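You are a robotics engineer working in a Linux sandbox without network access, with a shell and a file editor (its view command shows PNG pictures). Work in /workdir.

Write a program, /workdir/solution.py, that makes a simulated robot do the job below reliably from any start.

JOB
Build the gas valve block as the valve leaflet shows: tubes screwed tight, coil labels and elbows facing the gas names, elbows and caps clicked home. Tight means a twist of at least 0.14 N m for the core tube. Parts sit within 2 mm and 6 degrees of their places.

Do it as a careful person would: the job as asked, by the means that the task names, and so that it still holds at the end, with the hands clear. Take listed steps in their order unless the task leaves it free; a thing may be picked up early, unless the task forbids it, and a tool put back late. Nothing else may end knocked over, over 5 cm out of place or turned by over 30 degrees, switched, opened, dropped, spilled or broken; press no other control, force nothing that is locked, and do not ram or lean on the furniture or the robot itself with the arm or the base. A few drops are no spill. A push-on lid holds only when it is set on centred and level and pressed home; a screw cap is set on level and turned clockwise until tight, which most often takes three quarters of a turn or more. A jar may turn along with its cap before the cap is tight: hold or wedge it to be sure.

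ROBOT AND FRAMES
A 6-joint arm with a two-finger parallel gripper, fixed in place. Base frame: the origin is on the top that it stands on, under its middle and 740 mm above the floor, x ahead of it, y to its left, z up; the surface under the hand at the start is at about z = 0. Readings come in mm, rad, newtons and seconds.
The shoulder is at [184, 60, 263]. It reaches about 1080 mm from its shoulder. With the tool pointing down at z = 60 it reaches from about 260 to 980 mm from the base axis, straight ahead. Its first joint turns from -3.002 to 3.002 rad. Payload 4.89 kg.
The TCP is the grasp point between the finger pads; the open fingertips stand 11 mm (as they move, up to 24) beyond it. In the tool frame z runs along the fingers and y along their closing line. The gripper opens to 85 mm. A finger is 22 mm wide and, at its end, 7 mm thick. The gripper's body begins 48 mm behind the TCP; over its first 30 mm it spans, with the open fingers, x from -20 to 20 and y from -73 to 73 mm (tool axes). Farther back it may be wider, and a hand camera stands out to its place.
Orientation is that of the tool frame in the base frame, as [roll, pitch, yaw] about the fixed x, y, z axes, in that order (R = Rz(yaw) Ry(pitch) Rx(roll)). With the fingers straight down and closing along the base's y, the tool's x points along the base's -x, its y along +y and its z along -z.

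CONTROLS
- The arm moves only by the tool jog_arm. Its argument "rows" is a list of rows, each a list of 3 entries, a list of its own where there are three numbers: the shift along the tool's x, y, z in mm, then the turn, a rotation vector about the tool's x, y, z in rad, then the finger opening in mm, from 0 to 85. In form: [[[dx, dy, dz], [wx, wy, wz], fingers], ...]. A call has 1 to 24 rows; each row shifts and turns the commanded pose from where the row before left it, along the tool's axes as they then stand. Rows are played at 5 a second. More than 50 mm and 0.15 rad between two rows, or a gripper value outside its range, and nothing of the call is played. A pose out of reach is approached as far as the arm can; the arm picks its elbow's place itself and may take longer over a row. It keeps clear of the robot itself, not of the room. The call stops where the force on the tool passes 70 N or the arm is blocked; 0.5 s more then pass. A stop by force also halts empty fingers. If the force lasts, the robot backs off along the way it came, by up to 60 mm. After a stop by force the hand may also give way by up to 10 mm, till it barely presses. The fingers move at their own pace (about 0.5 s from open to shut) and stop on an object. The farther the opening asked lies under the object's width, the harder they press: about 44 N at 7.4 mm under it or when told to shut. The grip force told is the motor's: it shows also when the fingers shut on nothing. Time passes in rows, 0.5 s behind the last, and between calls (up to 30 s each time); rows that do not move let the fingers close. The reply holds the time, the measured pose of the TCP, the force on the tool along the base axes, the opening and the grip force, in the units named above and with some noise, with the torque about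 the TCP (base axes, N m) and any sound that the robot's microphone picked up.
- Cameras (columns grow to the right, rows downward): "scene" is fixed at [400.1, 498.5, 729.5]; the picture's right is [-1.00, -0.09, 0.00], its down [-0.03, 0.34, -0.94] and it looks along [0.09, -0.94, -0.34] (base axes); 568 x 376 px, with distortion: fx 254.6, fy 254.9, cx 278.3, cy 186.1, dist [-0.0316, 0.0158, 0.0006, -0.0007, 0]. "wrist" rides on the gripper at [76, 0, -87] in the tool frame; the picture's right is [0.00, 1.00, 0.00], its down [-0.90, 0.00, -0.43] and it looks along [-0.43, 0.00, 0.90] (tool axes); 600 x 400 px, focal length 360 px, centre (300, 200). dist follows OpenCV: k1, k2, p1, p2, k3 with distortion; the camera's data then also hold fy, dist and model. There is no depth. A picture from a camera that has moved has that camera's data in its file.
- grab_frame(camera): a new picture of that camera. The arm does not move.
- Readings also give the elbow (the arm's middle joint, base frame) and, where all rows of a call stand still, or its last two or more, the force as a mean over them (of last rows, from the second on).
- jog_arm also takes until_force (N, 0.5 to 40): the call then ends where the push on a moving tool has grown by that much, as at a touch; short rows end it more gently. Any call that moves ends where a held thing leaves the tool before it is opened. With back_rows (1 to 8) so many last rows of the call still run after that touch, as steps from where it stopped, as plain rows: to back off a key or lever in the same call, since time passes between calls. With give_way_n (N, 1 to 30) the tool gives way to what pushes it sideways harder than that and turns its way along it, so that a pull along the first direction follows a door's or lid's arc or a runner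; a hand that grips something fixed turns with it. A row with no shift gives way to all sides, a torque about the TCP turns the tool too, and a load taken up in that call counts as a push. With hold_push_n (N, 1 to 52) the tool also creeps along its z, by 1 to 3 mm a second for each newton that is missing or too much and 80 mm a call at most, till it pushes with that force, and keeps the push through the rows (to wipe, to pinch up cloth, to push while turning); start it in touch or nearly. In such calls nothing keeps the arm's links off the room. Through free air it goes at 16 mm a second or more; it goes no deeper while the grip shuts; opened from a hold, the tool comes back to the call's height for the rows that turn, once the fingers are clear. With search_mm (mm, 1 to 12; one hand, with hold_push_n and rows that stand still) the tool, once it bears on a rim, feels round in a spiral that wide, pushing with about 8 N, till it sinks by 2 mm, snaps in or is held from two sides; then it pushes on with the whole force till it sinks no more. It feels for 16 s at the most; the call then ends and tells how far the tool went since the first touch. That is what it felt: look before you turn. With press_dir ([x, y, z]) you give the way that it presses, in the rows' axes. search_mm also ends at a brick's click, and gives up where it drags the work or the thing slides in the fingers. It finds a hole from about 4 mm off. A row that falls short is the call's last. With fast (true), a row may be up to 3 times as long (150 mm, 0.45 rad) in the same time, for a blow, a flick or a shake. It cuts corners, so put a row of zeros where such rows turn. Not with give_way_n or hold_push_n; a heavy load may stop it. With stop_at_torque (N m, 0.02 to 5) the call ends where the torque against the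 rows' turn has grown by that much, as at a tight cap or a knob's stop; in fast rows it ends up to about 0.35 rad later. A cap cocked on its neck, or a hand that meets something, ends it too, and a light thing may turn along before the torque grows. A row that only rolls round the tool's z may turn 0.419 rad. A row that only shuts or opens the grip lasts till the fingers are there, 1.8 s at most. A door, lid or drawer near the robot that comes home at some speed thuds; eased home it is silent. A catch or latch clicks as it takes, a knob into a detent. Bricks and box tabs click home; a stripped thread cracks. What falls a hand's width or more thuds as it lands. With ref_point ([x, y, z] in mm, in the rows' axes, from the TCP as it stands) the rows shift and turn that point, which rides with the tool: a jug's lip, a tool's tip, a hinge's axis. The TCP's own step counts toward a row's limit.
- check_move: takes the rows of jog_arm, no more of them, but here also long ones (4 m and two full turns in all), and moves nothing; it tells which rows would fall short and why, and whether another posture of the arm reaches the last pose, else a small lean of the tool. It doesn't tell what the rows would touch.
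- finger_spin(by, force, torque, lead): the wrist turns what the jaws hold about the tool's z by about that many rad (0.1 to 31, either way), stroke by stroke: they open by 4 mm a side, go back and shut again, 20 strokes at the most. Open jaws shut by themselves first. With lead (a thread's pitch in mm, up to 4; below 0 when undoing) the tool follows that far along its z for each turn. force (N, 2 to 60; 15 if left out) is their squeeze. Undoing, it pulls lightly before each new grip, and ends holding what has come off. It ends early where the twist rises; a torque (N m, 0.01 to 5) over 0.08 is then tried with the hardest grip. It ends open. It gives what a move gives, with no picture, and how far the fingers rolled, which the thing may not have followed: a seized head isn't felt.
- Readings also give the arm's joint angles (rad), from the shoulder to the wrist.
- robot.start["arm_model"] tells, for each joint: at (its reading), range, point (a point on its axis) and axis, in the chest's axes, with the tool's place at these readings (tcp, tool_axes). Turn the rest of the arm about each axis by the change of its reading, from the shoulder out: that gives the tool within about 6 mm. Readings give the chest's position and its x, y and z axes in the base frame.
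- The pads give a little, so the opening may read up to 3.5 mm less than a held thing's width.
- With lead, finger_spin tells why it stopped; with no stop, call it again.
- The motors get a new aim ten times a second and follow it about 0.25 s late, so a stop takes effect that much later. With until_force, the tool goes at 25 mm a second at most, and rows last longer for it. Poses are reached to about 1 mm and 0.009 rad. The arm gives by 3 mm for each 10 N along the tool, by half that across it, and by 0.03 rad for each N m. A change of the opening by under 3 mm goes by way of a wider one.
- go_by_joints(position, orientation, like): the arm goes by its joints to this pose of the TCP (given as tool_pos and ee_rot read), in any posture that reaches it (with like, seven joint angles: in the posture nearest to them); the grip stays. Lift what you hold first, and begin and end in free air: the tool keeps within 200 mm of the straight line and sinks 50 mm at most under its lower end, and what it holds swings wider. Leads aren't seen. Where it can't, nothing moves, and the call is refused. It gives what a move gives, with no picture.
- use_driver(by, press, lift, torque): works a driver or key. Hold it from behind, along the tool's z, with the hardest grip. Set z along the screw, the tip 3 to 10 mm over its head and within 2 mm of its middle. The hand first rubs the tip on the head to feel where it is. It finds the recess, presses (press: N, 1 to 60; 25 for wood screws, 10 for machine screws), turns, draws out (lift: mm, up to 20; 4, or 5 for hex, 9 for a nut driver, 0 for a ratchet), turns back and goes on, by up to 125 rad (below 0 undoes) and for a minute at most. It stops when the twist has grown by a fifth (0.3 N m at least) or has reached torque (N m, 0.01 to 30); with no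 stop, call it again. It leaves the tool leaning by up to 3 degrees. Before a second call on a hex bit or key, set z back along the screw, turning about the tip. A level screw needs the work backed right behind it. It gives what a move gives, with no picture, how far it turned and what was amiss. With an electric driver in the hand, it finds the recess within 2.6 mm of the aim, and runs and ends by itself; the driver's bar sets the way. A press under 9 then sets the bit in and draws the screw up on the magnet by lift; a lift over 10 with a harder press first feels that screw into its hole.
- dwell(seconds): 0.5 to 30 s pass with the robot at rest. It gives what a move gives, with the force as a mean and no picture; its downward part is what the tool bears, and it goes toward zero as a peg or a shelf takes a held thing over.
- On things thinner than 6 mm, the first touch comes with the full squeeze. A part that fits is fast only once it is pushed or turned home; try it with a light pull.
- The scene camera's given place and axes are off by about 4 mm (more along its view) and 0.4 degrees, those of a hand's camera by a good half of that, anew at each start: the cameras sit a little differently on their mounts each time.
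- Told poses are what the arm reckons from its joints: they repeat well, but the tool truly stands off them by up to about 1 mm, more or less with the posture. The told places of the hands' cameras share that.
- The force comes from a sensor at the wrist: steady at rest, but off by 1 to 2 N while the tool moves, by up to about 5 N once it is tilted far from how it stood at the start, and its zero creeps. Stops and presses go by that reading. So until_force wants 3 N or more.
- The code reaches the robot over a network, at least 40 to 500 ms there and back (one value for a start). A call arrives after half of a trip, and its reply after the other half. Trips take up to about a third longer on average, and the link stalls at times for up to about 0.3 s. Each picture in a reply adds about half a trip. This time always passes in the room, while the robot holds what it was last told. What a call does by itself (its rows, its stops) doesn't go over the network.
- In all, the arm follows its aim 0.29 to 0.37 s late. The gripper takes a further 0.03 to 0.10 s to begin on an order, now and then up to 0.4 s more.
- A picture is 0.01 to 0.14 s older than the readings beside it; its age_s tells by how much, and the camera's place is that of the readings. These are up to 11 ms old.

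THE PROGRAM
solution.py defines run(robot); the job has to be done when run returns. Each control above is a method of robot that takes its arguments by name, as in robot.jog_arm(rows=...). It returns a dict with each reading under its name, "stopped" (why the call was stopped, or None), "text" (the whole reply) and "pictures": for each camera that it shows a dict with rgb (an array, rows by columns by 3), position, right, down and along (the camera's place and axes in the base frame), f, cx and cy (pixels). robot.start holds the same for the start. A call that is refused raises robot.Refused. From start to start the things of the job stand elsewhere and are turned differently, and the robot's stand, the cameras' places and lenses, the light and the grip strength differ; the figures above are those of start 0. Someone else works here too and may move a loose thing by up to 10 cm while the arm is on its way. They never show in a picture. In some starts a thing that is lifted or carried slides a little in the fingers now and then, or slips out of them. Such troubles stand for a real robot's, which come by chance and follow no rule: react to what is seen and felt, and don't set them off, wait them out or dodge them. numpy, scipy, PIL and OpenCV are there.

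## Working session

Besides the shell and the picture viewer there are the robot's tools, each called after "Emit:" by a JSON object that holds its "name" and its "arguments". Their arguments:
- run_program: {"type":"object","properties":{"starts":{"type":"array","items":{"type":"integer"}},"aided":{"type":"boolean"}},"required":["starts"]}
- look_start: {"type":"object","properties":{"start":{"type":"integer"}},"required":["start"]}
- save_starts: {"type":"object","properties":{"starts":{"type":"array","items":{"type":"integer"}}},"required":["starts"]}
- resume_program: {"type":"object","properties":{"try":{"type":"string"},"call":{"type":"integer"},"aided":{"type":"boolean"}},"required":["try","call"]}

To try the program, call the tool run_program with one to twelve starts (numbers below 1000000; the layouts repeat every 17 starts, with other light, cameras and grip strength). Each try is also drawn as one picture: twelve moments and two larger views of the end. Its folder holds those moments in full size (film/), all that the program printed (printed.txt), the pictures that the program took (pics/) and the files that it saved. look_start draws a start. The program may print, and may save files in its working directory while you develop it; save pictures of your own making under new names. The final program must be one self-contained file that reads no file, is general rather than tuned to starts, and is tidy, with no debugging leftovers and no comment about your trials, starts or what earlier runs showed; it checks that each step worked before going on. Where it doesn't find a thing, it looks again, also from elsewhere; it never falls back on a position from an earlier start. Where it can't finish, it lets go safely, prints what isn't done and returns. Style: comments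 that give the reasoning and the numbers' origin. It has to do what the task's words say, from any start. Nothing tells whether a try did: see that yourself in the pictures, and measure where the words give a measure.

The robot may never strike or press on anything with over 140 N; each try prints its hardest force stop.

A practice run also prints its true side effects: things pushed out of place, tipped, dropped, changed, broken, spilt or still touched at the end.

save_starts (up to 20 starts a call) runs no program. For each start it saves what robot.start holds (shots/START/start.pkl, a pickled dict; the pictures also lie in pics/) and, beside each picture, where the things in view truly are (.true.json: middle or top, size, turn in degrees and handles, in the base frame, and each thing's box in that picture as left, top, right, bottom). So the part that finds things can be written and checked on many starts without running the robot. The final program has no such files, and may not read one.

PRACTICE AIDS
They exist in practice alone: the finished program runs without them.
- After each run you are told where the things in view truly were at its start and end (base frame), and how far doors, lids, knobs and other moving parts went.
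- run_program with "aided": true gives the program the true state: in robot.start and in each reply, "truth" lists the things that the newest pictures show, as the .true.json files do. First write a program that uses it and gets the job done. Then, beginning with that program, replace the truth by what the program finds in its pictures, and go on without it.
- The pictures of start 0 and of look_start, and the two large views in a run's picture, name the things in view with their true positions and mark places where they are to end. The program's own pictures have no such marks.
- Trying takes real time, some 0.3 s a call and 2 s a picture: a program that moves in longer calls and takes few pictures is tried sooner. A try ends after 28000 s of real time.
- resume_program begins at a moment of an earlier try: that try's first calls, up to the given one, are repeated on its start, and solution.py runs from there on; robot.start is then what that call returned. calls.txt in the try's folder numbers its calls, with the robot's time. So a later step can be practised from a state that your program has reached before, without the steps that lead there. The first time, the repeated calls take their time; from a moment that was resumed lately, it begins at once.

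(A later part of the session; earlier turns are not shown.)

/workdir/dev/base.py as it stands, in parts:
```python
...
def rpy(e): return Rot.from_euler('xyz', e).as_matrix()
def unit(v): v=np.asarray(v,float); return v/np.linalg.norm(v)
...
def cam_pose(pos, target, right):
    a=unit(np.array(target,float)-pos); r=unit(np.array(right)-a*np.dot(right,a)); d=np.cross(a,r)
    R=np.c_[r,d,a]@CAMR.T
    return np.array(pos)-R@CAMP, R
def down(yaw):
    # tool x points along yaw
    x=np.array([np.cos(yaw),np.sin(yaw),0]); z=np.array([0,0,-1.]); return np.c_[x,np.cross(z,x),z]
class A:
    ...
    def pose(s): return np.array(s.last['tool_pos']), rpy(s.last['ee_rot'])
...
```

View /workdir/v/a.png

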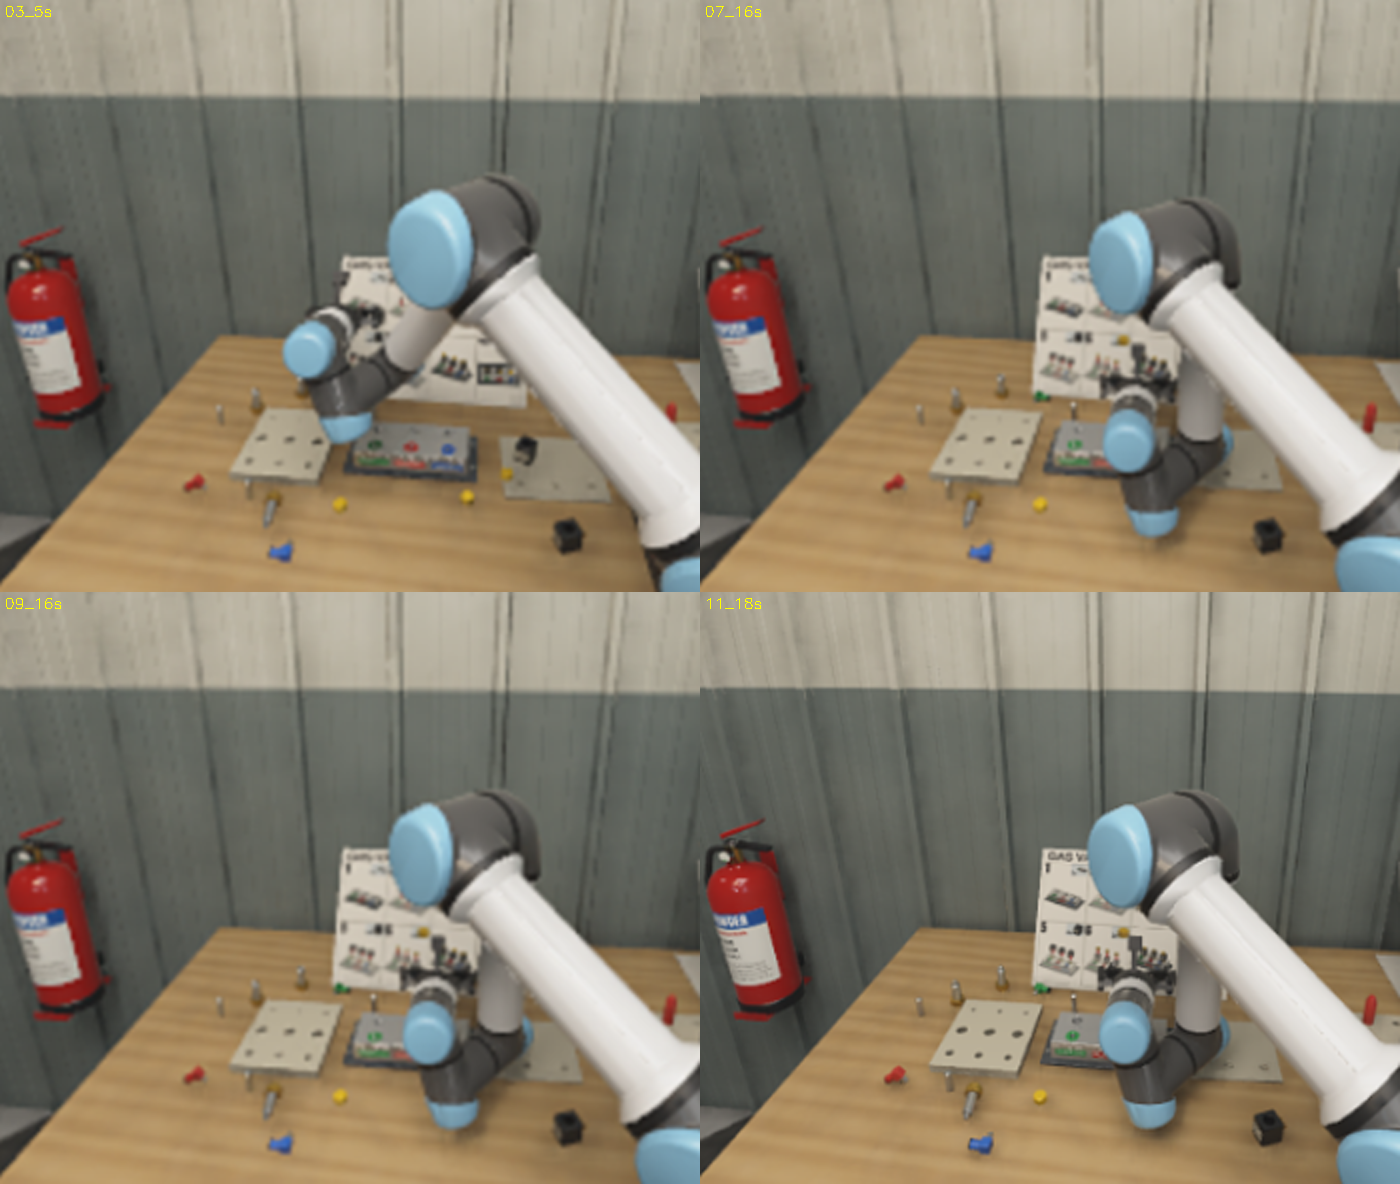

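```bash
cd /workdir; cat > dev/k.py <<'EOF'
import pickle,numpy as np,json
from base import *
for i in range(17):
    d=pickle.load(open(f'../shots/{i}/start.pkl','rb')); m=d['arm_model']
    P=np.array(m['point']);Ax=np.array(m['axis']);n=Ax[1]
    b=P[0]
    pw=d['pictures']['wrist'];R=rpy(d['ee_rot'])
    print(i,b,[round((P[k]-b)@n,1) for k in (1,3,4,5,6)],round(np.linalg.norm(np.cross(P[3]-P[1],n)),1),round(np.linalg.norm(np.cross(P[4]-P[3],n)),1),round(abs((P[6]-P[5])@Ax[5]),1),round((np.array(m['tcp'])-P[5])@Ax[6],1), np.round(R.T@(pw['position']-d['tool_pos']),1),np.round(R.T@pw['along'],3))
print(m['range'])
EOF
cd dev; python3 k.py; python3 -c "import matplotlib" ; pip list 2>/dev/null | head -40
```

```text
0 [60.  0.  0.] [np.float64(138.0), np.float64(7.0), np.float64(7.0), np.float64(134.0), np.float64(134.1)] 425.1 392.1 100.0 242.0 [ 75.6   0.7 -87.5] [-0.43  -0.002  0.903]
1 [60.  0.  0.] [np.float64(138.0), np.float64(7.1), np.float64(7.1), np.float64(134.0), np.float64(133.9)] 425.1 392.0 100.0 242.0 [ 75.3  -1.  -87.4] [-0.43  -0.001  0.903]
2 [60.  0.  0.] [np.float64(138.0), np.float64(7.0), np.float64(7.0), np.float64(134.0), np.float64(133.9)] 425.1 392.0 99.9 242.1 [ 75.   -0.7 -87.3] [-0.429  0.001  0.903]
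3 [60.  0.  0.] [np.float64(138.0), np.float64(7.0), np.float64(7.0), np.float64(134.0), np.float64(133.9)] 425.1 392.0 100.0 242.0 [ 75.4   0.8 -87.3] [-0.429 -0.     0.903]
4 [60.  0.  0.] [np.float64(138.0), np.float64(7.0), np.float64(7.0), np.float64(134.0), np.float64(134.2)] 425.1 392.1 100.0 242.0 [ 76.8   0.3 -87.2] [-0.43  -0.     0.903]
5 [60.  0.  0.] [np.float64(138.0), np.float64(7.0), np.float64(7.0), np.float64(134.0), np.float64(134.0)] 425.0 392.0 100.0 242.1 [ 74.3  -0.1 -87.2] [-0.428  0.     0.904]
6 [60.  0.  0.] [np.float64(138.0), np.float64(7.0), np.float64(7.0), np.float64(134.0), np.float64(134.0)] 425.1 392.0 100.1 242.0 [ 76.4  -0.1 -87.4] [-0.429 -0.002  0.903]
7 [60.  0.  0.] [np.float64(138.0), np.float64(7.0), np.float64(7.0), np.float64(134.0), np.float64(134.0)] 425.0 392.0 100.0 242.1 [ 76.6  -0.7 -87.4] [-0.431  0.001  0.902]
8 [60.  0.  0.] [np.float64(138.0), np.float64(7.0), np.float64(7.0), np.float64(134.0), np.float64(134.0)] 425.1 392.0 100.0 242.1 [ 75.1   0.  -87.4] [-0.429  0.001  0.903]
9 [60.  0.  0.] [np.float64(137.9), np.float64(7.0), np.float64(7.0), np.float64(134.0), np.float64(134.1)] 425.0 392.0 99.9 242.0 [ 75.9   1.  -87.4] [-0.431  0.002  0.902]
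10 [60.  0.  0.] [np.float64(138.0), np.float64(7.0), np.float64(7.0), np.float64(134.1), np.float64(134.1)] 425.0 392.0 100.0 242.0 [ 75.8  -1.1 -87.3] [-0.43  -0.     0.903]
11 [60.  0.  0.] [np.float64(138.0), np.float64(7.0), np.float64(7.0), np.float64(134.1), np.float64(134.0)] 425.1 392.0 100.0 242.1 [ 75.2  -1.1 -87.6] [-0.43   0.     0.903]
12 [60.  0.  0.] [np.float64(138.0), np.float64(7.0), np.float64(7.0), np.float64(134.0), np.float64(134.0)] 425.0 391.9 100.0 242.0 [ 76.3  -1.1 -87.5] [-0.432  0.002  0.902]
13 [60.  0.  0.] [np.float64(138.0), np.float64(7.0), np.float64(7.1), np.float64(134.0), np.float64(133.9)] 425.1 392.0 100.0 242.1 [ 76.    1.1 -87.4] [-0.432  0.002  0.902]
14 [60.  0.  0.] [np.float64(138.0), np.float64(7.0), np.float64(7.0), np.float64(134.0), np.float64(134.0)] 425.1 392.0 100.0 242.0 [ 75.8  -0.4 -87.3] [-0.429 -0.001  0.903]
15 [60.  0.  0.] [np.float64(138.0), np.float64(7.0), np.float64(7.0), np.float64(134.0), np.float64(134.0)] 425.0 391.9 99.9 242.1 [ 74.8  -0.1 -87.2] [-0.43   0.001  0.903]
16 [60.  0.  0.] [np.float64(138.0), np.float64(7.0), np.float64(7.0), np.float64(134.0), np.float64(134.0)] 425.0 391.9 100.0 242.1 [ 75.4   0.7 -87.2] [-0.43   0.     0.903]
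[[-2.96706, 2.96706], [-1.65806, 1.95477], [0.0, 0.0], [0.03491, 2.86234], [-1.15192, 4.76475], [-2.96706, 2.96706], [-3.05433, 3.05433]]Traceback (most recent call last):
  File "<string>", line 1, in <module>
    import matplotlib
ModuleNotFoundError: No module named 'matplotlib'
```

Emit:
{"name": "save_starts", "arguments": {"starts": [17,18,19,20,21,22,23,24,25,26,27,28,29,30,31,32,33,34,1000,54321]}}

```text
shots/17: start.pkl, pics/000_scene.true.json, pics/000_wrist.true.json
shots/18: start.pkl, pics/000_scene.true.json, pics/000_wrist.true.json
shots/19: start.pkl, pics/000_scene.true.json, pics/000_wrist.true.json
shots/20: start.pkl, pics/000_scene.true.json, pics/000_wrist.true.json
shots/21: start.pkl, pics/000_scene.true.json, pics/000_wrist.true.json
shots/22: start.pkl, pics/000_scene.true.json, pics/000_wrist.true.json
shots/23: start.pkl, pics/000_scene.true.json, pics/000_wrist.true.json
shots/24: start.pkl, pics/000_scene.true.json, pics/000_wrist.true.json
shots/25: start.pkl, pics/000_scene.true.json, pics/000_wrist.true.json
shots/26: start.pkl, pics/000_scene.true.json, pics/000_wrist.true.json
shots/27: start.pkl, pics/000_scene.true.json, pics/000_wrist.true.json
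shots/28: start.pkl, pics/000_scene.true.json, pics/000_wrist.true.json
shots/29: start.pkl, pics/000_scene.true.json, pics/000_wrist.true.json
shots/30: start.pkl, pics/000_scene.true.json, pics/000_wrist.true.json
shots/31: start.pkl, pics/000_scene.true.json, pics/000_wrist.true.json
shots/32: start.pkl, pics/000_scene.true.json, pics/000_wrist.true.json
shots/33: start.pkl, pics/000_scene.true.json, pics/000_wrist.true.json
shots/34: start.pkl, pics/000_scene.true.json, pics/000_wrist.true.json
shots/1000: start.pkl, pics/000_scene.true.json, pics/000_wrist.true.json
shots/54321: start.pkl, pics/000_scene.true.json, pics/000_wrist.true.json
```

```bash
cd /workdir; cat > dev/lay.py <<'EOF'
import json,numpy as np,cv2,pickle
def things(i):
    seen={}
    for c in ('scene','wrist'):
        for t in json.load(open(f'/workdir/shots/{i}/pics/000_{c}.true.json'))['things']:
            seen[(t['name'],tuple(t['centre']))]=t
    return seen
if __name__=='__main__':
  for i in list(range(17,35))+[1000,54321]:
    a,b=things(i%17),things(i)
    d=pickle.load(open(f'/workdir/shots/{i}/start.pkl','rb'))
    print(i,i%17,len(set(a)&set(b)),[(k[0],k[1],b[k]['yaw']) for k in set(b)-set(a)],d['tool_pos'],d['pictures']['scene']['position'])
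  im=np.full((900,1400,3),255,np.uint8)
  col={'plunger':(128,128,128),'tube':(0,140,200),'cap':(0,220,255),'coil':(0,0,0),'elbow':(255,0,0),'manifold':(255,0,255),'rack':(0,160,0),'post':(0,0,255)}
  for i in range(17):
    a={**things(i),**things(i+17)}
    L=[t for t in a.values() if 'leaflet' in t['name']]
    if not L: print('no leaflet',i); continue
    L=L[0]; y=np.radians(L['yaw']); R=np.array([[np.cos(y),np.sin(y)],[-np.sin(y),np.cos(y)]])
    f=lambda p:R@(np.array(p[:2])-L['centre'][:2])
    px=lambda q:(int(700+q[0]),int(100-q[1]))
    for t in a.values():
        k=t['name'].split()[-1]
        if k in col: cv2.circle(im,px(f(t['centre'])),5,col[k],-1)
        if k in ('manifold','rack'): print(i,t['name'],np.round(f(t['centre'])),t['yaw']-L['yaw'])
    q=f([60,0]); cv2.putText(im,str(i),px(q),0,0.6,(0,0,255),2)
    print(i,'base in leaflet frame',np.round(q),'leaflet yaw',L['yaw'])
  cv2.rectangle(im,(490,4),(910,196),(0,0,0),1)
  cv2.imwrite('/workdir/v/a.png',im)
EOF
python3 dev/lay.py
```

```text
17 0 15 [('gas manifold', (500.0, -290.0, 22.0), -180.0)] [511.8, -267.6, 310.6] [  50.9 -499.7  569.2]
18 1 11 [('red guide post', (386.0, 62.0, 43.0), -90.0), ('valve coil', (118.0, 427.0, 17.0), 63.0), ('red hose elbow', (448.0, 734.0, 8.0), 67.0), ('blue hose elbow', (262.0, 892.0, 9.0), -47.0), ('valve coil', (410.0, 329.0, 17.0), 102.0)] [486.4, 215.2, 298.1] [ 50.7 649.9 729. ]
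19 2 15 [('gas manifold', (550.0, -240.0, 22.0), -180.0)] [520.3, -93.1, 333.7] [ 220.1 -499.3  729. ]
20 3 15 [] [494.4, 239.1, 271.2] [  50.8 -499.7  569.2]
21 4 13 [('gas manifold', (290.0, 550.0, 22.0), -90.0), ('valve leaflet', (560.0, 620.0, 133.0), -89.0), ('coil rack', (290.0, 315.0, 8.0), -90.0)] [384.2, 444.8, 303.6] [ 220.3 -498.9  729.5]
22 5 16 [] [507.9, -184.6, 333.8] [400.5 649.1 568.8]
23 6 11 [('valve leaflet', (541.0, -419.0, 133.0), -90.0), ('coil cap', (303.0, -752.0, 6.0), -167.0), ('green hose elbow', (142.0, -346.0, 8.0), -100.0), ('coil cap', (171.0, -659.0, 6.0), 65.0), ('gas manifold', (290.0, -400.0, 22.0), -90.0)] [311.1, -474.7, 278.8] [  50.7 -649.9  569. ]
24 7 15 [('coil rack', (308.0, -268.0, 8.0), -180.0)] [374.0, -223.0, 332.4] [  50.6 -499.1  569.3]
25 8 15 [('gas manifold', (500.0, -290.0, 22.0), -180.0)] [500.1, -281.3, 332.4] [ 220.6 -499.4  569. ]
26 9 15 [('valve leaflet', (441.0, -556.0, 133.0), 179.0)] [328.4, -382.6, 318.4] [400.6 499.2 729.2]
27 10 14 [('gas manifold', (290.0, 550.0, 22.0), -90.0), ('valve plunger', (178.0, 750.0, 20.0), -163.0)] [330.2, 477.9, 352.5] [ 50.8 500.1 569.1]
28 11 15 [('red guide post', (336.0, 162.0, 43.0), -90.0)] [375.6, 239.8, 309.1] [220.2 500.  728.8]
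29 12 12 [('valve plunger', (360.0, 931.0, 20.0), -98.0), ('gas manifold', (240.0, 600.0, 22.0), -90.0), ('valve plunger', (52.0, 622.0, 20.0), 76.0), ('green hose elbow', (66.0, 849.0, 8.0), -71.0)] [-56.1, 545.8, 279.8] [219.7 500.1 568.9]
30 13 16 [] [501.6, 19.4, 269.4] [ 400.3 -499.4  569. ]
31 14 15 [('gas manifold', (240.0, 600.0, 22.0), -90.0)] [85.8, 426.5, 274.7] [ 400.5 -648.9  730. ]
32 15 15 [('gas manifold', (290.0, 600.0, 22.0), -90.0)] [109.2, 538.8, 346.7] [ 400.4 -648.9  729.6]
33 16 9 [('green hose elbow', (541.0, -689.0, 16.0), -50.0), ('blue hose elbow', (509.0, -816.0, 9.0), -158.0), ('red hose elbow', (226.0, -897.0, 8.0), -45.0), ('core tube', (205.0, -674.0, 30.0), -78.0)] [600.9, -234.1, 340.6] [ 400.  -649.6  728.9]
34 0 14 [('black rest button', (12.0, -224.0, 23.0), -180.0), ('coil rack', (246.0, -284.0, 8.0), -178.0)] [165.8, -425.5, 271.2] [ 400.2 -500.   728.8]
1000 14 11 [('valve coil', (303.0, 285.0, 22.0), -10.0), ('coil cap', (349.0, 507.0, 6.0), -134.0), ('coil cap', (47.0, 438.0, 6.0), 8.0), ('green hose elbow', (295.0, 736.0, 16.0), 177.0), ('coil cap', (131.0, 522.0, 6.0), -109.0)] [307.7, 383.4, 271.4] [ 50.5 650.  729. ]
54321 6 15 [('valve leaflet', (541.0, -420.0, 133.0), -90.0)] [534.0, -301.7, 313.8] [ 400.1 -649.9  568.8]
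0 gas manifold [  -7. -260.] -359.0
0 base in leaflet frame [ 438. -542.] leaflet yaw 179.0
no leaflet 1
no leaflet 2
no leaflet 3
4 gas manifold [  65. -271.] -1.0
4 coil rack [ 300. -275.] -1.0
4 base in leaflet frame [ 611. -511.] leaflet yaw -89.0
no leaflet 5
6 plunger rack [-246. -237.] 0.0
6 gas manifold [ -19. -251.] 0.0
6 base in leaflet frame [-419. -481.] leaflet yaw -90.0
no leaflet 7
no leaflet 8
9 plunger rack [-289. -271.] -359.0
9 base in leaflet frame [ 391. -549.] leaflet yaw 179.0
no leaflet 10
no leaflet 11
no leaflet 12
no leaflet 13
no leaflet 14
no leaflet 15
no leaflet 16
```

View /workdir/v/a.png

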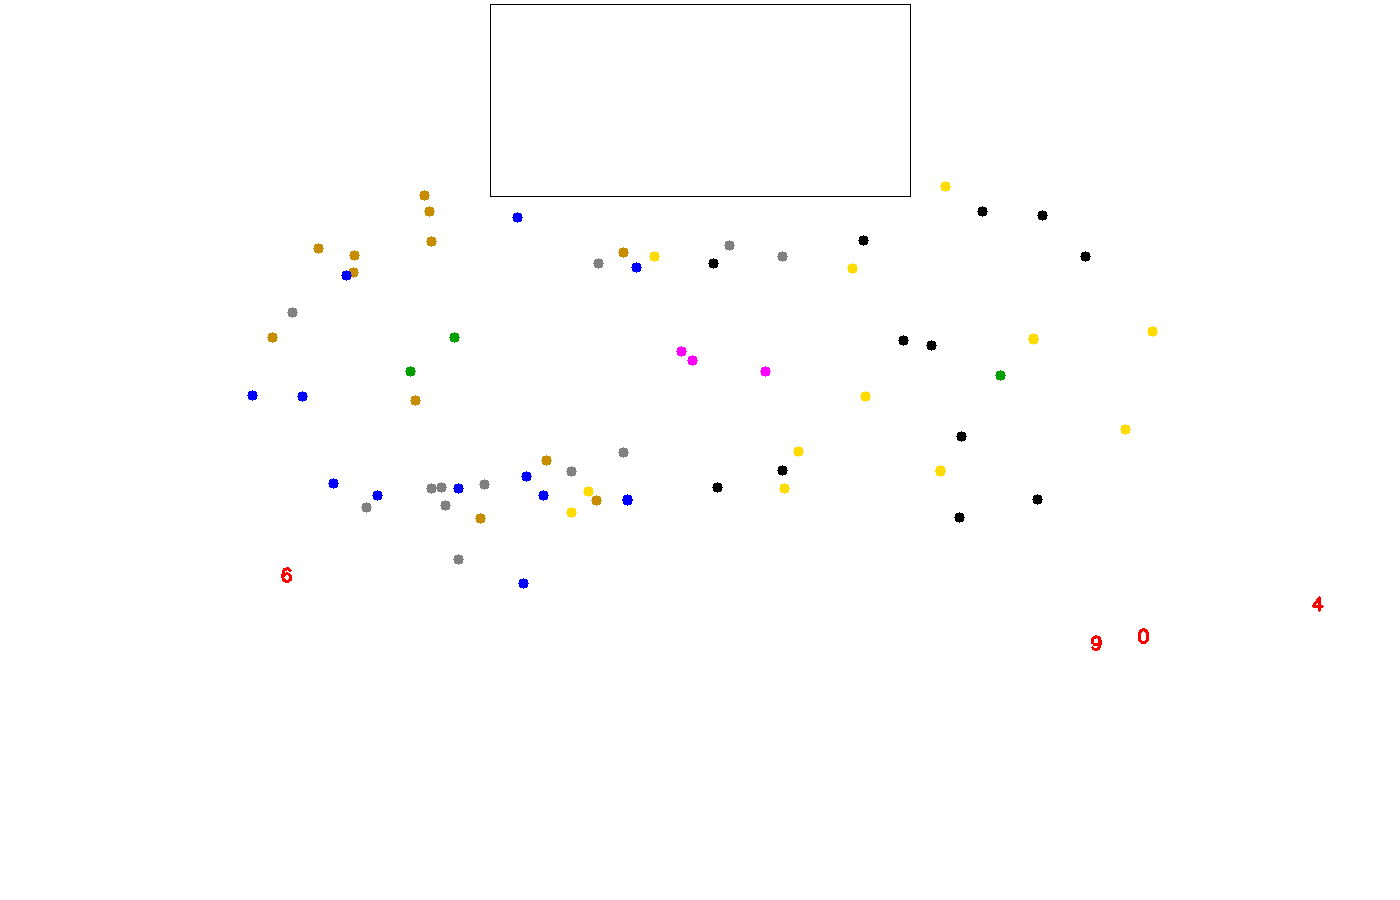

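```bash
cd /workdir; cat >> dev/base.py <<'EOF'
AX=np.array([60.,0,263]); L1,L2,OFF,L5,L6=425.,392.,134.,100.,242.
QLO=np.array([-2.967,-1.658,0.035,-1.152,-2.967,-3.054]); QHI=np.array([2.967,1.955,2.862,4.765,2.967,3.054])
EZ=np.array([0,0,1.])
def wrap(a): return (a+np.pi)%(2*np.pi)-np.pi
def ik(p,R):
    a=R[:,2]; W=np.asarray(p,float)-L6*a-AX; r=np.hypot(W[0],W[1])
    if r<OFF+1: return None
    q1=np.arctan2(W[1],W[0])-np.arcsin(OFF/r)
    u=np.array([np.cos(q1),np.sin(q1),0]); n=np.array([-u[1],u[0],0])
    d=unit(np.cross(a,n)); V=W-L5*d; x,z=V@u,V[2]
    c=(x*x+z*z-L1*L1-L2*L2)/(2*L1*L2)
    if abs(c)>1: return None
    q3=np.arccos(c); q2=np.arctan2(x,z)-np.arctan2(L2*np.sin(q3),L1+L2*np.cos(q3))
    q4=q2+q3+np.arctan2(d[2],d@u)
    q5=np.arccos(a@n)
    q6=np.arctan2(R[:,1]@d,-R[:,0]@d)
    return np.array([q1,q2,q3,q4,q5,q6])
def fk(q):
    q1,q2,q3,q4,q5,q6=q
    u=np.array([np.cos(q1),np.sin(q1),0]); n=np.array([-u[1],u[0],0])
    E=AX+L1*(np.sin(q2)*u+np.cos(q2)*EZ); V=E+L2*(np.sin(q2+q3)*u+np.cos(q2+q3)*EZ)
    t=q4-q2-q3; d=np.cos(t)*u+np.sin(t)*EZ
    a=np.cos(q5)*n+np.sin(q5)*np.cross(n,d)
    W=V+OFF*n+L5*d; e=np.cross(a,d)
    x=-d*np.cos(q6)-e*np.sin(q6)
    return W+L6*a, np.c_[x,np.cross(a,x),a]
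def jq(r): return np.delete(np.array(r['joint angles']),2)
def rows_through(p0,R0,poses,w):
    rows=[]
    for p,R in poses:
        rows.append([(R0.T@(p-p0)).tolist(),Rot.from_matrix(R0.T@R).as_rotvec().tolist(),float(w)]); p0,R0=p,R
    return rows
def goj(s,p1,R1,w=None):
    p1=np.array(p1,float)
    if w is not None: s.w=w
    p0,R0=s.pose(); q0=ik(p0,R0); q1=ik(p1,R1)
    if q1 is None or (q1<QLO).any() or (q1>QHI).any(): print('no ik',p1,q1); return None
    n=1
    while True:
        poses=[fk(q0+(q1-q0)*(i+1)/n) for i in range(n)]
        rows=rows_through(p0,R0,poses,s.w)
        if all(np.linalg.norm(r[0])<49 and np.linalg.norm(r[1])<0.148 for r in rows): break
        n+=1
    for i in range(0,len(rows),24):
        s.last=s.r.jog_arm(rows=rows[i:i+24])
        if s.last['stopped']: print('STOP',s.last['stopped']); break
    p,R=s.pose()
    print('goj',np.round(p1,1),'err',np.round(p-p1,1),round(Rot.from_matrix(R.T@R1).magnitude(),4),'t',s.last['t'],'F',s.last['force'],'w',s.last['width'])
    return s.last
A.goj=goj
def view(target,dist,azim,elev):
    # camera stands at azimuth azim from the target, elev rad off the vertical, camera side of the tool outward
    h=np.array([np.cos(azim),np.sin(azim),0]); pos=np.array(target,float)+dist*(np.sin(elev)*h+np.cos(elev)*EZ)
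    return cam_pose(pos,target,np.cross(h,EZ)*-1)
EOF
cd dev; python3 - <<'EOF'
from base import *
for i in (0,1,4,8):
    d=pickle.load(open(f'../shots/{i}/start.pkl','rb'))
    p,R=np.array(d['tool_pos']),rpy(d['ee_rot']); q=ik(p,R); print(np.round(q,3),jq(d)); p2,R2=fk(q); print(np.round(p2-p,3),np.abs(R2-R).max())
R=Rot.from_rotvec([.3,.4,.2]).as_matrix()@down(2.5); q=ik([500,-200,100],R); p2,R2=fk(q); print(p2,np.abs(R2-R).max())
p,R=view([0,0,0],150,np.pi,0.445); print(p,R)
EOF
```

```text
[-1.123  0.137  1.805  1.941  1.571 -1.124] [-1.124  0.136  1.805  1.941  1.571 -1.124]
[0. 0. 0.] 1.537940781670688e-16
[1.202 0.311 1.477 1.789 1.573 1.206] [1.201 0.311 1.478 1.789 1.571 1.204]
[0. 0. 0.] 2.220446049250313e-16
[ 1.689 -0.068  1.949  1.881  1.569  1.686] [ 1.689 -0.068  1.95   1.88   1.569  1.688]
[-0. -0.  0.] 2.2085198253529725e-16
[-1.577 -0.018  1.948  1.931  1.571 -1.576] [-1.578 -0.017  1.948  1.929  1.571 -1.578]
[-0.  0.  0.] 3.3306690738754696e-16
[ 500. -200.  100.] 3.3306690738754696e-16
[-4.47937363e+01  5.48565058e-15  2.15751752e+01] [[ 6.29384269e-01 -1.22464680e-16  7.77105174e-01]
 [-7.70773431e-17 -1.00000000e+00 -9.51679364e-17]
 [ 7.77105174e-01  0.00000000e+00 -6.29384269e-01]]
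```

```bash
cd /workdir; sed -i 's/np.cross(h,EZ)\*-1/np.cross(h,EZ)/' dev/base.py; cat dev/base.py > solution.py; cat >> solution.py <<'EOF'
def run(robot):
    a=A(robot); pics={}
    def look(name,t,d,az,el):
        p,R=view(t,d,np.radians(az),np.radians(el))
        q=ik(p,R)
        if q is None or (q<QLO).any() or (q>QHI).any(): print('skip',name); return
        p0,R0=a.pose()
        if p0[2]<140: a.goj([p0[0],p0[1],150],R0)
        a.goj([p[0],p[1],max(150,p[2])],R)
        a.goj(p,R)
        a.last=robot.jog_arm(rows=[[[0,0,0],[0,0,0],85]]*2)
        r=robot.grab_frame(camera='wrist'); c=r['pictures']['wrist']; c['tool']=a.pose(); c['q']=jq(a.last)
        pics[f'{name}_{az}_{el}']=c
    for az in (90,135,180,230): look('man',[550,-240,43],230,az,25.5)
    look('man',[550,-200,30],260,90,50)
    for az in (90,180): look('hole',[550,-255,43],140,az,25.5)
    look('hole',[550,-255,43],160,90,5)
    for az in (90,180): look('prack',[785,-240,19],240,az,25.5)
    for az in (90,180): look('crack',[308,-268,5],240,az,25.5)
    for name,t in (('coil',[387,-121,17]),('red',[512,-108,8]),('cap',[485,-78,6]),('tube',[786,-111,30]),('plun',[888,-35,20])):
        for az in (40,110,180,250): look(name,t,165 if name in('tube','plun','coil') else 145,az,25.5)
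        for az in (100,170): look(name,t,205,az,52)
    for az in (70,130,180): look('blue',[508,-339,9],185,az,25.5)
    pickle.dump(pics,open('pics.pkl','wb'))
EOF
```

```text
(no output)
```

Emit:
{"name": "run_program", "arguments": {"starts": [7]}}

```text
start 7: the program ran to its end; ended at 260 s after 212 calls; force stops 0; side effects: none; picture: runs/006_start7/film.png
truly, at the start (base frame, mm): valve plunger middle [888.0, -35.0, 20.0], turned -33.0 degrees; valve coil middle [367.0, -346.0, 22.0], turned 39.0 degrees; valve plunger middle [583.0, -336.0, 20.0], turned -92.0 degrees; valve coil middle [309.0, -261.0, 22.0], turned 59.0 degrees; valve plunger middle [718.0, -348.0, 20.0], turned -52.0 degrees; valve coil middle [387.0, -121.0, 17.0], turned -94.0 degrees; core tube middle [908.0, -284.0, 30.0], turned 37.0 degrees; coil cap middle [485.0, -78.0, 6.0], turned -41.0 degrees; green hose elbow middle [646.0, -345.0, 8.0], turned -23.0 degrees; core tube middle [680.0, -123.0, 30.0], turned -60.0 degrees; coil cap middle [320.0, -117.0, 6.0], turned -37.0 degrees; red hose elbow middle [512.0, -108.0, 8.0], turned -140.0 degrees; core tube middle [786.0, -111.0, 30.0], turned -37.0 degrees; coil cap middle [242.0, -249.0, 11.0], turned -180.0 degrees; blue hose elbow middle [508.0, -339.0, 9.0], turned -172.0 degrees; gas manifold middle [550.0, -240.0, 22.0], turned -180.0 degrees
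truly, at the end (base frame, mm): valve plunger middle [888.0, -35.0, 20.0], turned -33.0 degrees; valve coil middle [367.0, -346.0, 22.0], turned 39.0 degrees; valve plunger middle [583.0, -336.0, 20.0], turned -92.0 degrees; valve coil middle [309.0, -261.0, 22.0], turned 59.0 degrees; valve plunger middle [718.0, -348.0, 20.0], turned -52.0 degrees; valve coil middle [387.0, -121.0, 17.0], turned -94.0 degrees; core tube middle [908.0, -284.0, 30.0], turned 37.0 degrees; coil cap middle [485.0, -78.0, 6.0], turned -41.0 degrees; green hose elbow middle [646.0, -345.0, 8.0], turned -23.0 degrees; core tube middle [680.0, -123.0, 30.0], turned -60.0 degrees; coil cap middle [320.0, -117.0, 6.0], turned -37.0 degrees; red hose elbow middle [512.0, -108.0, 8.0], turned -140.0 degrees; core tube middle [786.0, -111.0, 30.0], turned -37.0 degrees; coil cap middle [242.0, -249.0, 11.0], turned -180.0 degrees; blue hose elbow middle [508.0, -339.0, 9.0], turned -172.0 degrees; gas manifold middle [550.0, -240.0, 22.0], turned -180.0 degrees
 [ 732.1 -101.5  150. ] err [-0.  -0.3 -0.9] 0.005 t 204.1 F [1.5, 0.0, -1.4] w 85.2
goj [ 732.1 -101.5  112.3] err [-0.2  0.1  0.8] 0.0036 t 204.9 F [1.0, 0.5, -0.4] w 85.2
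goj [ 731.9 -101.5  150. ] err [ 0.2  0.1 -0.4] 0.0096 t 206.9 F [1.3, 0.9, -1.0] w 85.2
goj [884.2 -38.2 150. ] err [ 0.4  0.4 -0.2] 0.0078 t 210.8 F [1.0, -0.6, -0.5] w 85.2
goj [884.2 -38.2  81.9] err [ 0.5 -0.8  0.5] 0.0037 t 211.9 F [1.1, -0.5, -0.1] w 85.2
goj [884.9 -38.7 150. ] err [-1.3  0.4  0.4] 0.0012 t 214.1 F [0.9, 0.3, -0.7] w 85.2
goj [889.7 -39.7 150. ] err [ 0.9 -0.6  0. ] 0.0036 t 216.5 F [0.7, -0.1, 0.3] w 85.2
goj [889.7 -39.7  81.9] err [-0.2  0.8  0.1] 0.0044 t 217.6 F [0.5, -0.1, 0.1] w 85.2
goj [889.3 -38.9 150. ] err [ 0.6 -0.4  0. ] 0.0 t 219.8 F [0.4, 0.0, -0.5] w 85.2
goj [893. -35. 150.] err [-0.8  0.2  0.3] 0.009 t 222.3 F [0.8, -0.5, -0.6] w 85.2
goj [893.  -35.   81.9] err [ 0.7 -0.1 -0.8] 0.003 t 223.4 F [1.6, 0.1, 0.5] w 85.2
goj [893.7 -35.1 150. ] err [-0.2  0.2  0.1] 0.001 t 225.6 F [1.1, -0.7, -0.4] w 85.2
goj [889.7 -30.3 150. ] err [ 0.4 -0.3  0.2] 0.0027 t 228.0 F [0.6, -0.2, -0.3] w 85.2
goj [889.7 -30.3  81.9] err [-0.2 -0.2  0.5] 0.0027 t 229.1 F [0.3, -0.1, 0.1] w 85.2
goj [889.4 -30.5 150. ] err [-0.3  0.1 -0.1] 0.002 t 231.2 F [0.6, -0.8, -0.5] w 85.2
goj [878.5  18.9 150. ] err [-0.2 -0.4  0.4] 0.0071 t 235.8 F [0.5, 0.1, -0.3] w 85.2
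goj [878.5  18.9 102.3] err [-0.2 -0.3  0.2] 0.0063 t 236.7 F [1.4, 0.0, 0.9] w 85.2
goj [878.3  18.5 150. ] err [0.1 0.2 0.2] 0.0022 t 238.7 F [1.1, 0.7, 0.1] w 85.2
goj [834.1 -25.5 150. ] err [ 0.4 -0.1  0.2] 0.0057 t 241.1 F [1.0, 0.8, -0.5] w 85.2
goj [834.1 -25.5 102.3] err [-0.8  0.3 -0.7] 0.0081 t 242.0 F [1.2, 0.0, -0.9] w 85.2
goj [833.4 -25.2 150. ] err [ 0.2 -0.2 -0.1] 0.0 t 244.0 F [1.0, 0.7, -1.2] w 85.2
goj [ 509.2 -335.6  150. ] err [-1.4  2.1 -0.8] 0.012 t 247.2 F [0.8, 0.1, -0.7] w 85.2
goj [ 509.2 -335.6   89. ] err [ 0.4 -0.6  0. ] 0.0101 t 248.6 F [0.7, -0.1, 0.2] w 85.2
goj [ 509.5 -336.3  150. ] err [-0.8  0.3 -0.1] 0.0 t 250.8 F [1.3, -0.5, 0.1] w 85.2
goj [ 505.7 -336.2  150. ] err [ 0.1 -0.4 -0.5] 0.0044 t 253.1 F [0.4, 0.0, 0.6] w 85.2
goj [ 505.7 -336.2   89. ] err [0.1 0.5 0.5] 0.0036 t 254.1 F [1.0, -0.8, 0.4] w 85.2
goj [ 505.8 -335.8  150. ] err [-0.8 -0.4  0.1] 0.0 t 256.3 F [0.7, -0.5, -1.1] w 85.2
goj [ 504.4 -339.   150. ] err [ 0.3 -0.2 -0.1] 0.0038 t 258.1 F [0.6, 0.6, -0.6] w 85.2
goj [ 504.4 -339.    89. ] err [ 0.8  0.5 -0.1] 0.0055 t 259.2 F [0.7, -0.7, 0.2] w 85.2
```

```bash
cd /workdir; ls runs/006_start7; grep -c . runs/006_start7/printed.txt; grep -E "skip|STOP|no ik" runs/006_start7/printed.txt; cat > dev/show.py <<'EOF'
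import pickle,sys,cv2,numpy as np
def sheet(pics,keys,out,cols,half,scale,c=(300,200)):
    ims=[]
    for k in keys:
        im=pics[k]['rgb'][:,:,::-1]
        if half: im=im[c[1]-half:c[1]+half,c[0]-half:c[0]+half]
        im=cv2.resize(im,None,fx=scale,fy=scale,interpolation=cv2.INTER_CUBIC); cv2.putText(im,str(k),(4,16),0,0.55,(255,255,0),1); ims.append(im)
    while len(ims)%cols: ims.append(ims[0]*0)
    cv2.imwrite(out,np.vstack([np.hstack(ims[i:i+cols]) for i in range(0,len(ims),cols)]))
EOF
cd dev; python3 -c "
from show import *
p=pickle.load(open('../runs/006_start7/pics.pkl','rb'))
sheet(p,['man_90_25.5','man_180_25.5','man_90_50','hole_90_25.5','hole_90_5','prack_90_25.5','crack_90_25.5','crack_180_25.5','prack_180_25.5'],'../v/a.png',3,0,1)
sheet(p,[k for k in p if k.split('_')[0] in ('coil','red','cap','tube','plun','blue')],'../v/b.png',6,75,2)
"
```

```text
calls.txt
film
film.png
pics
pics.pkl
printed.txt
solution.py
125
skip coil
```

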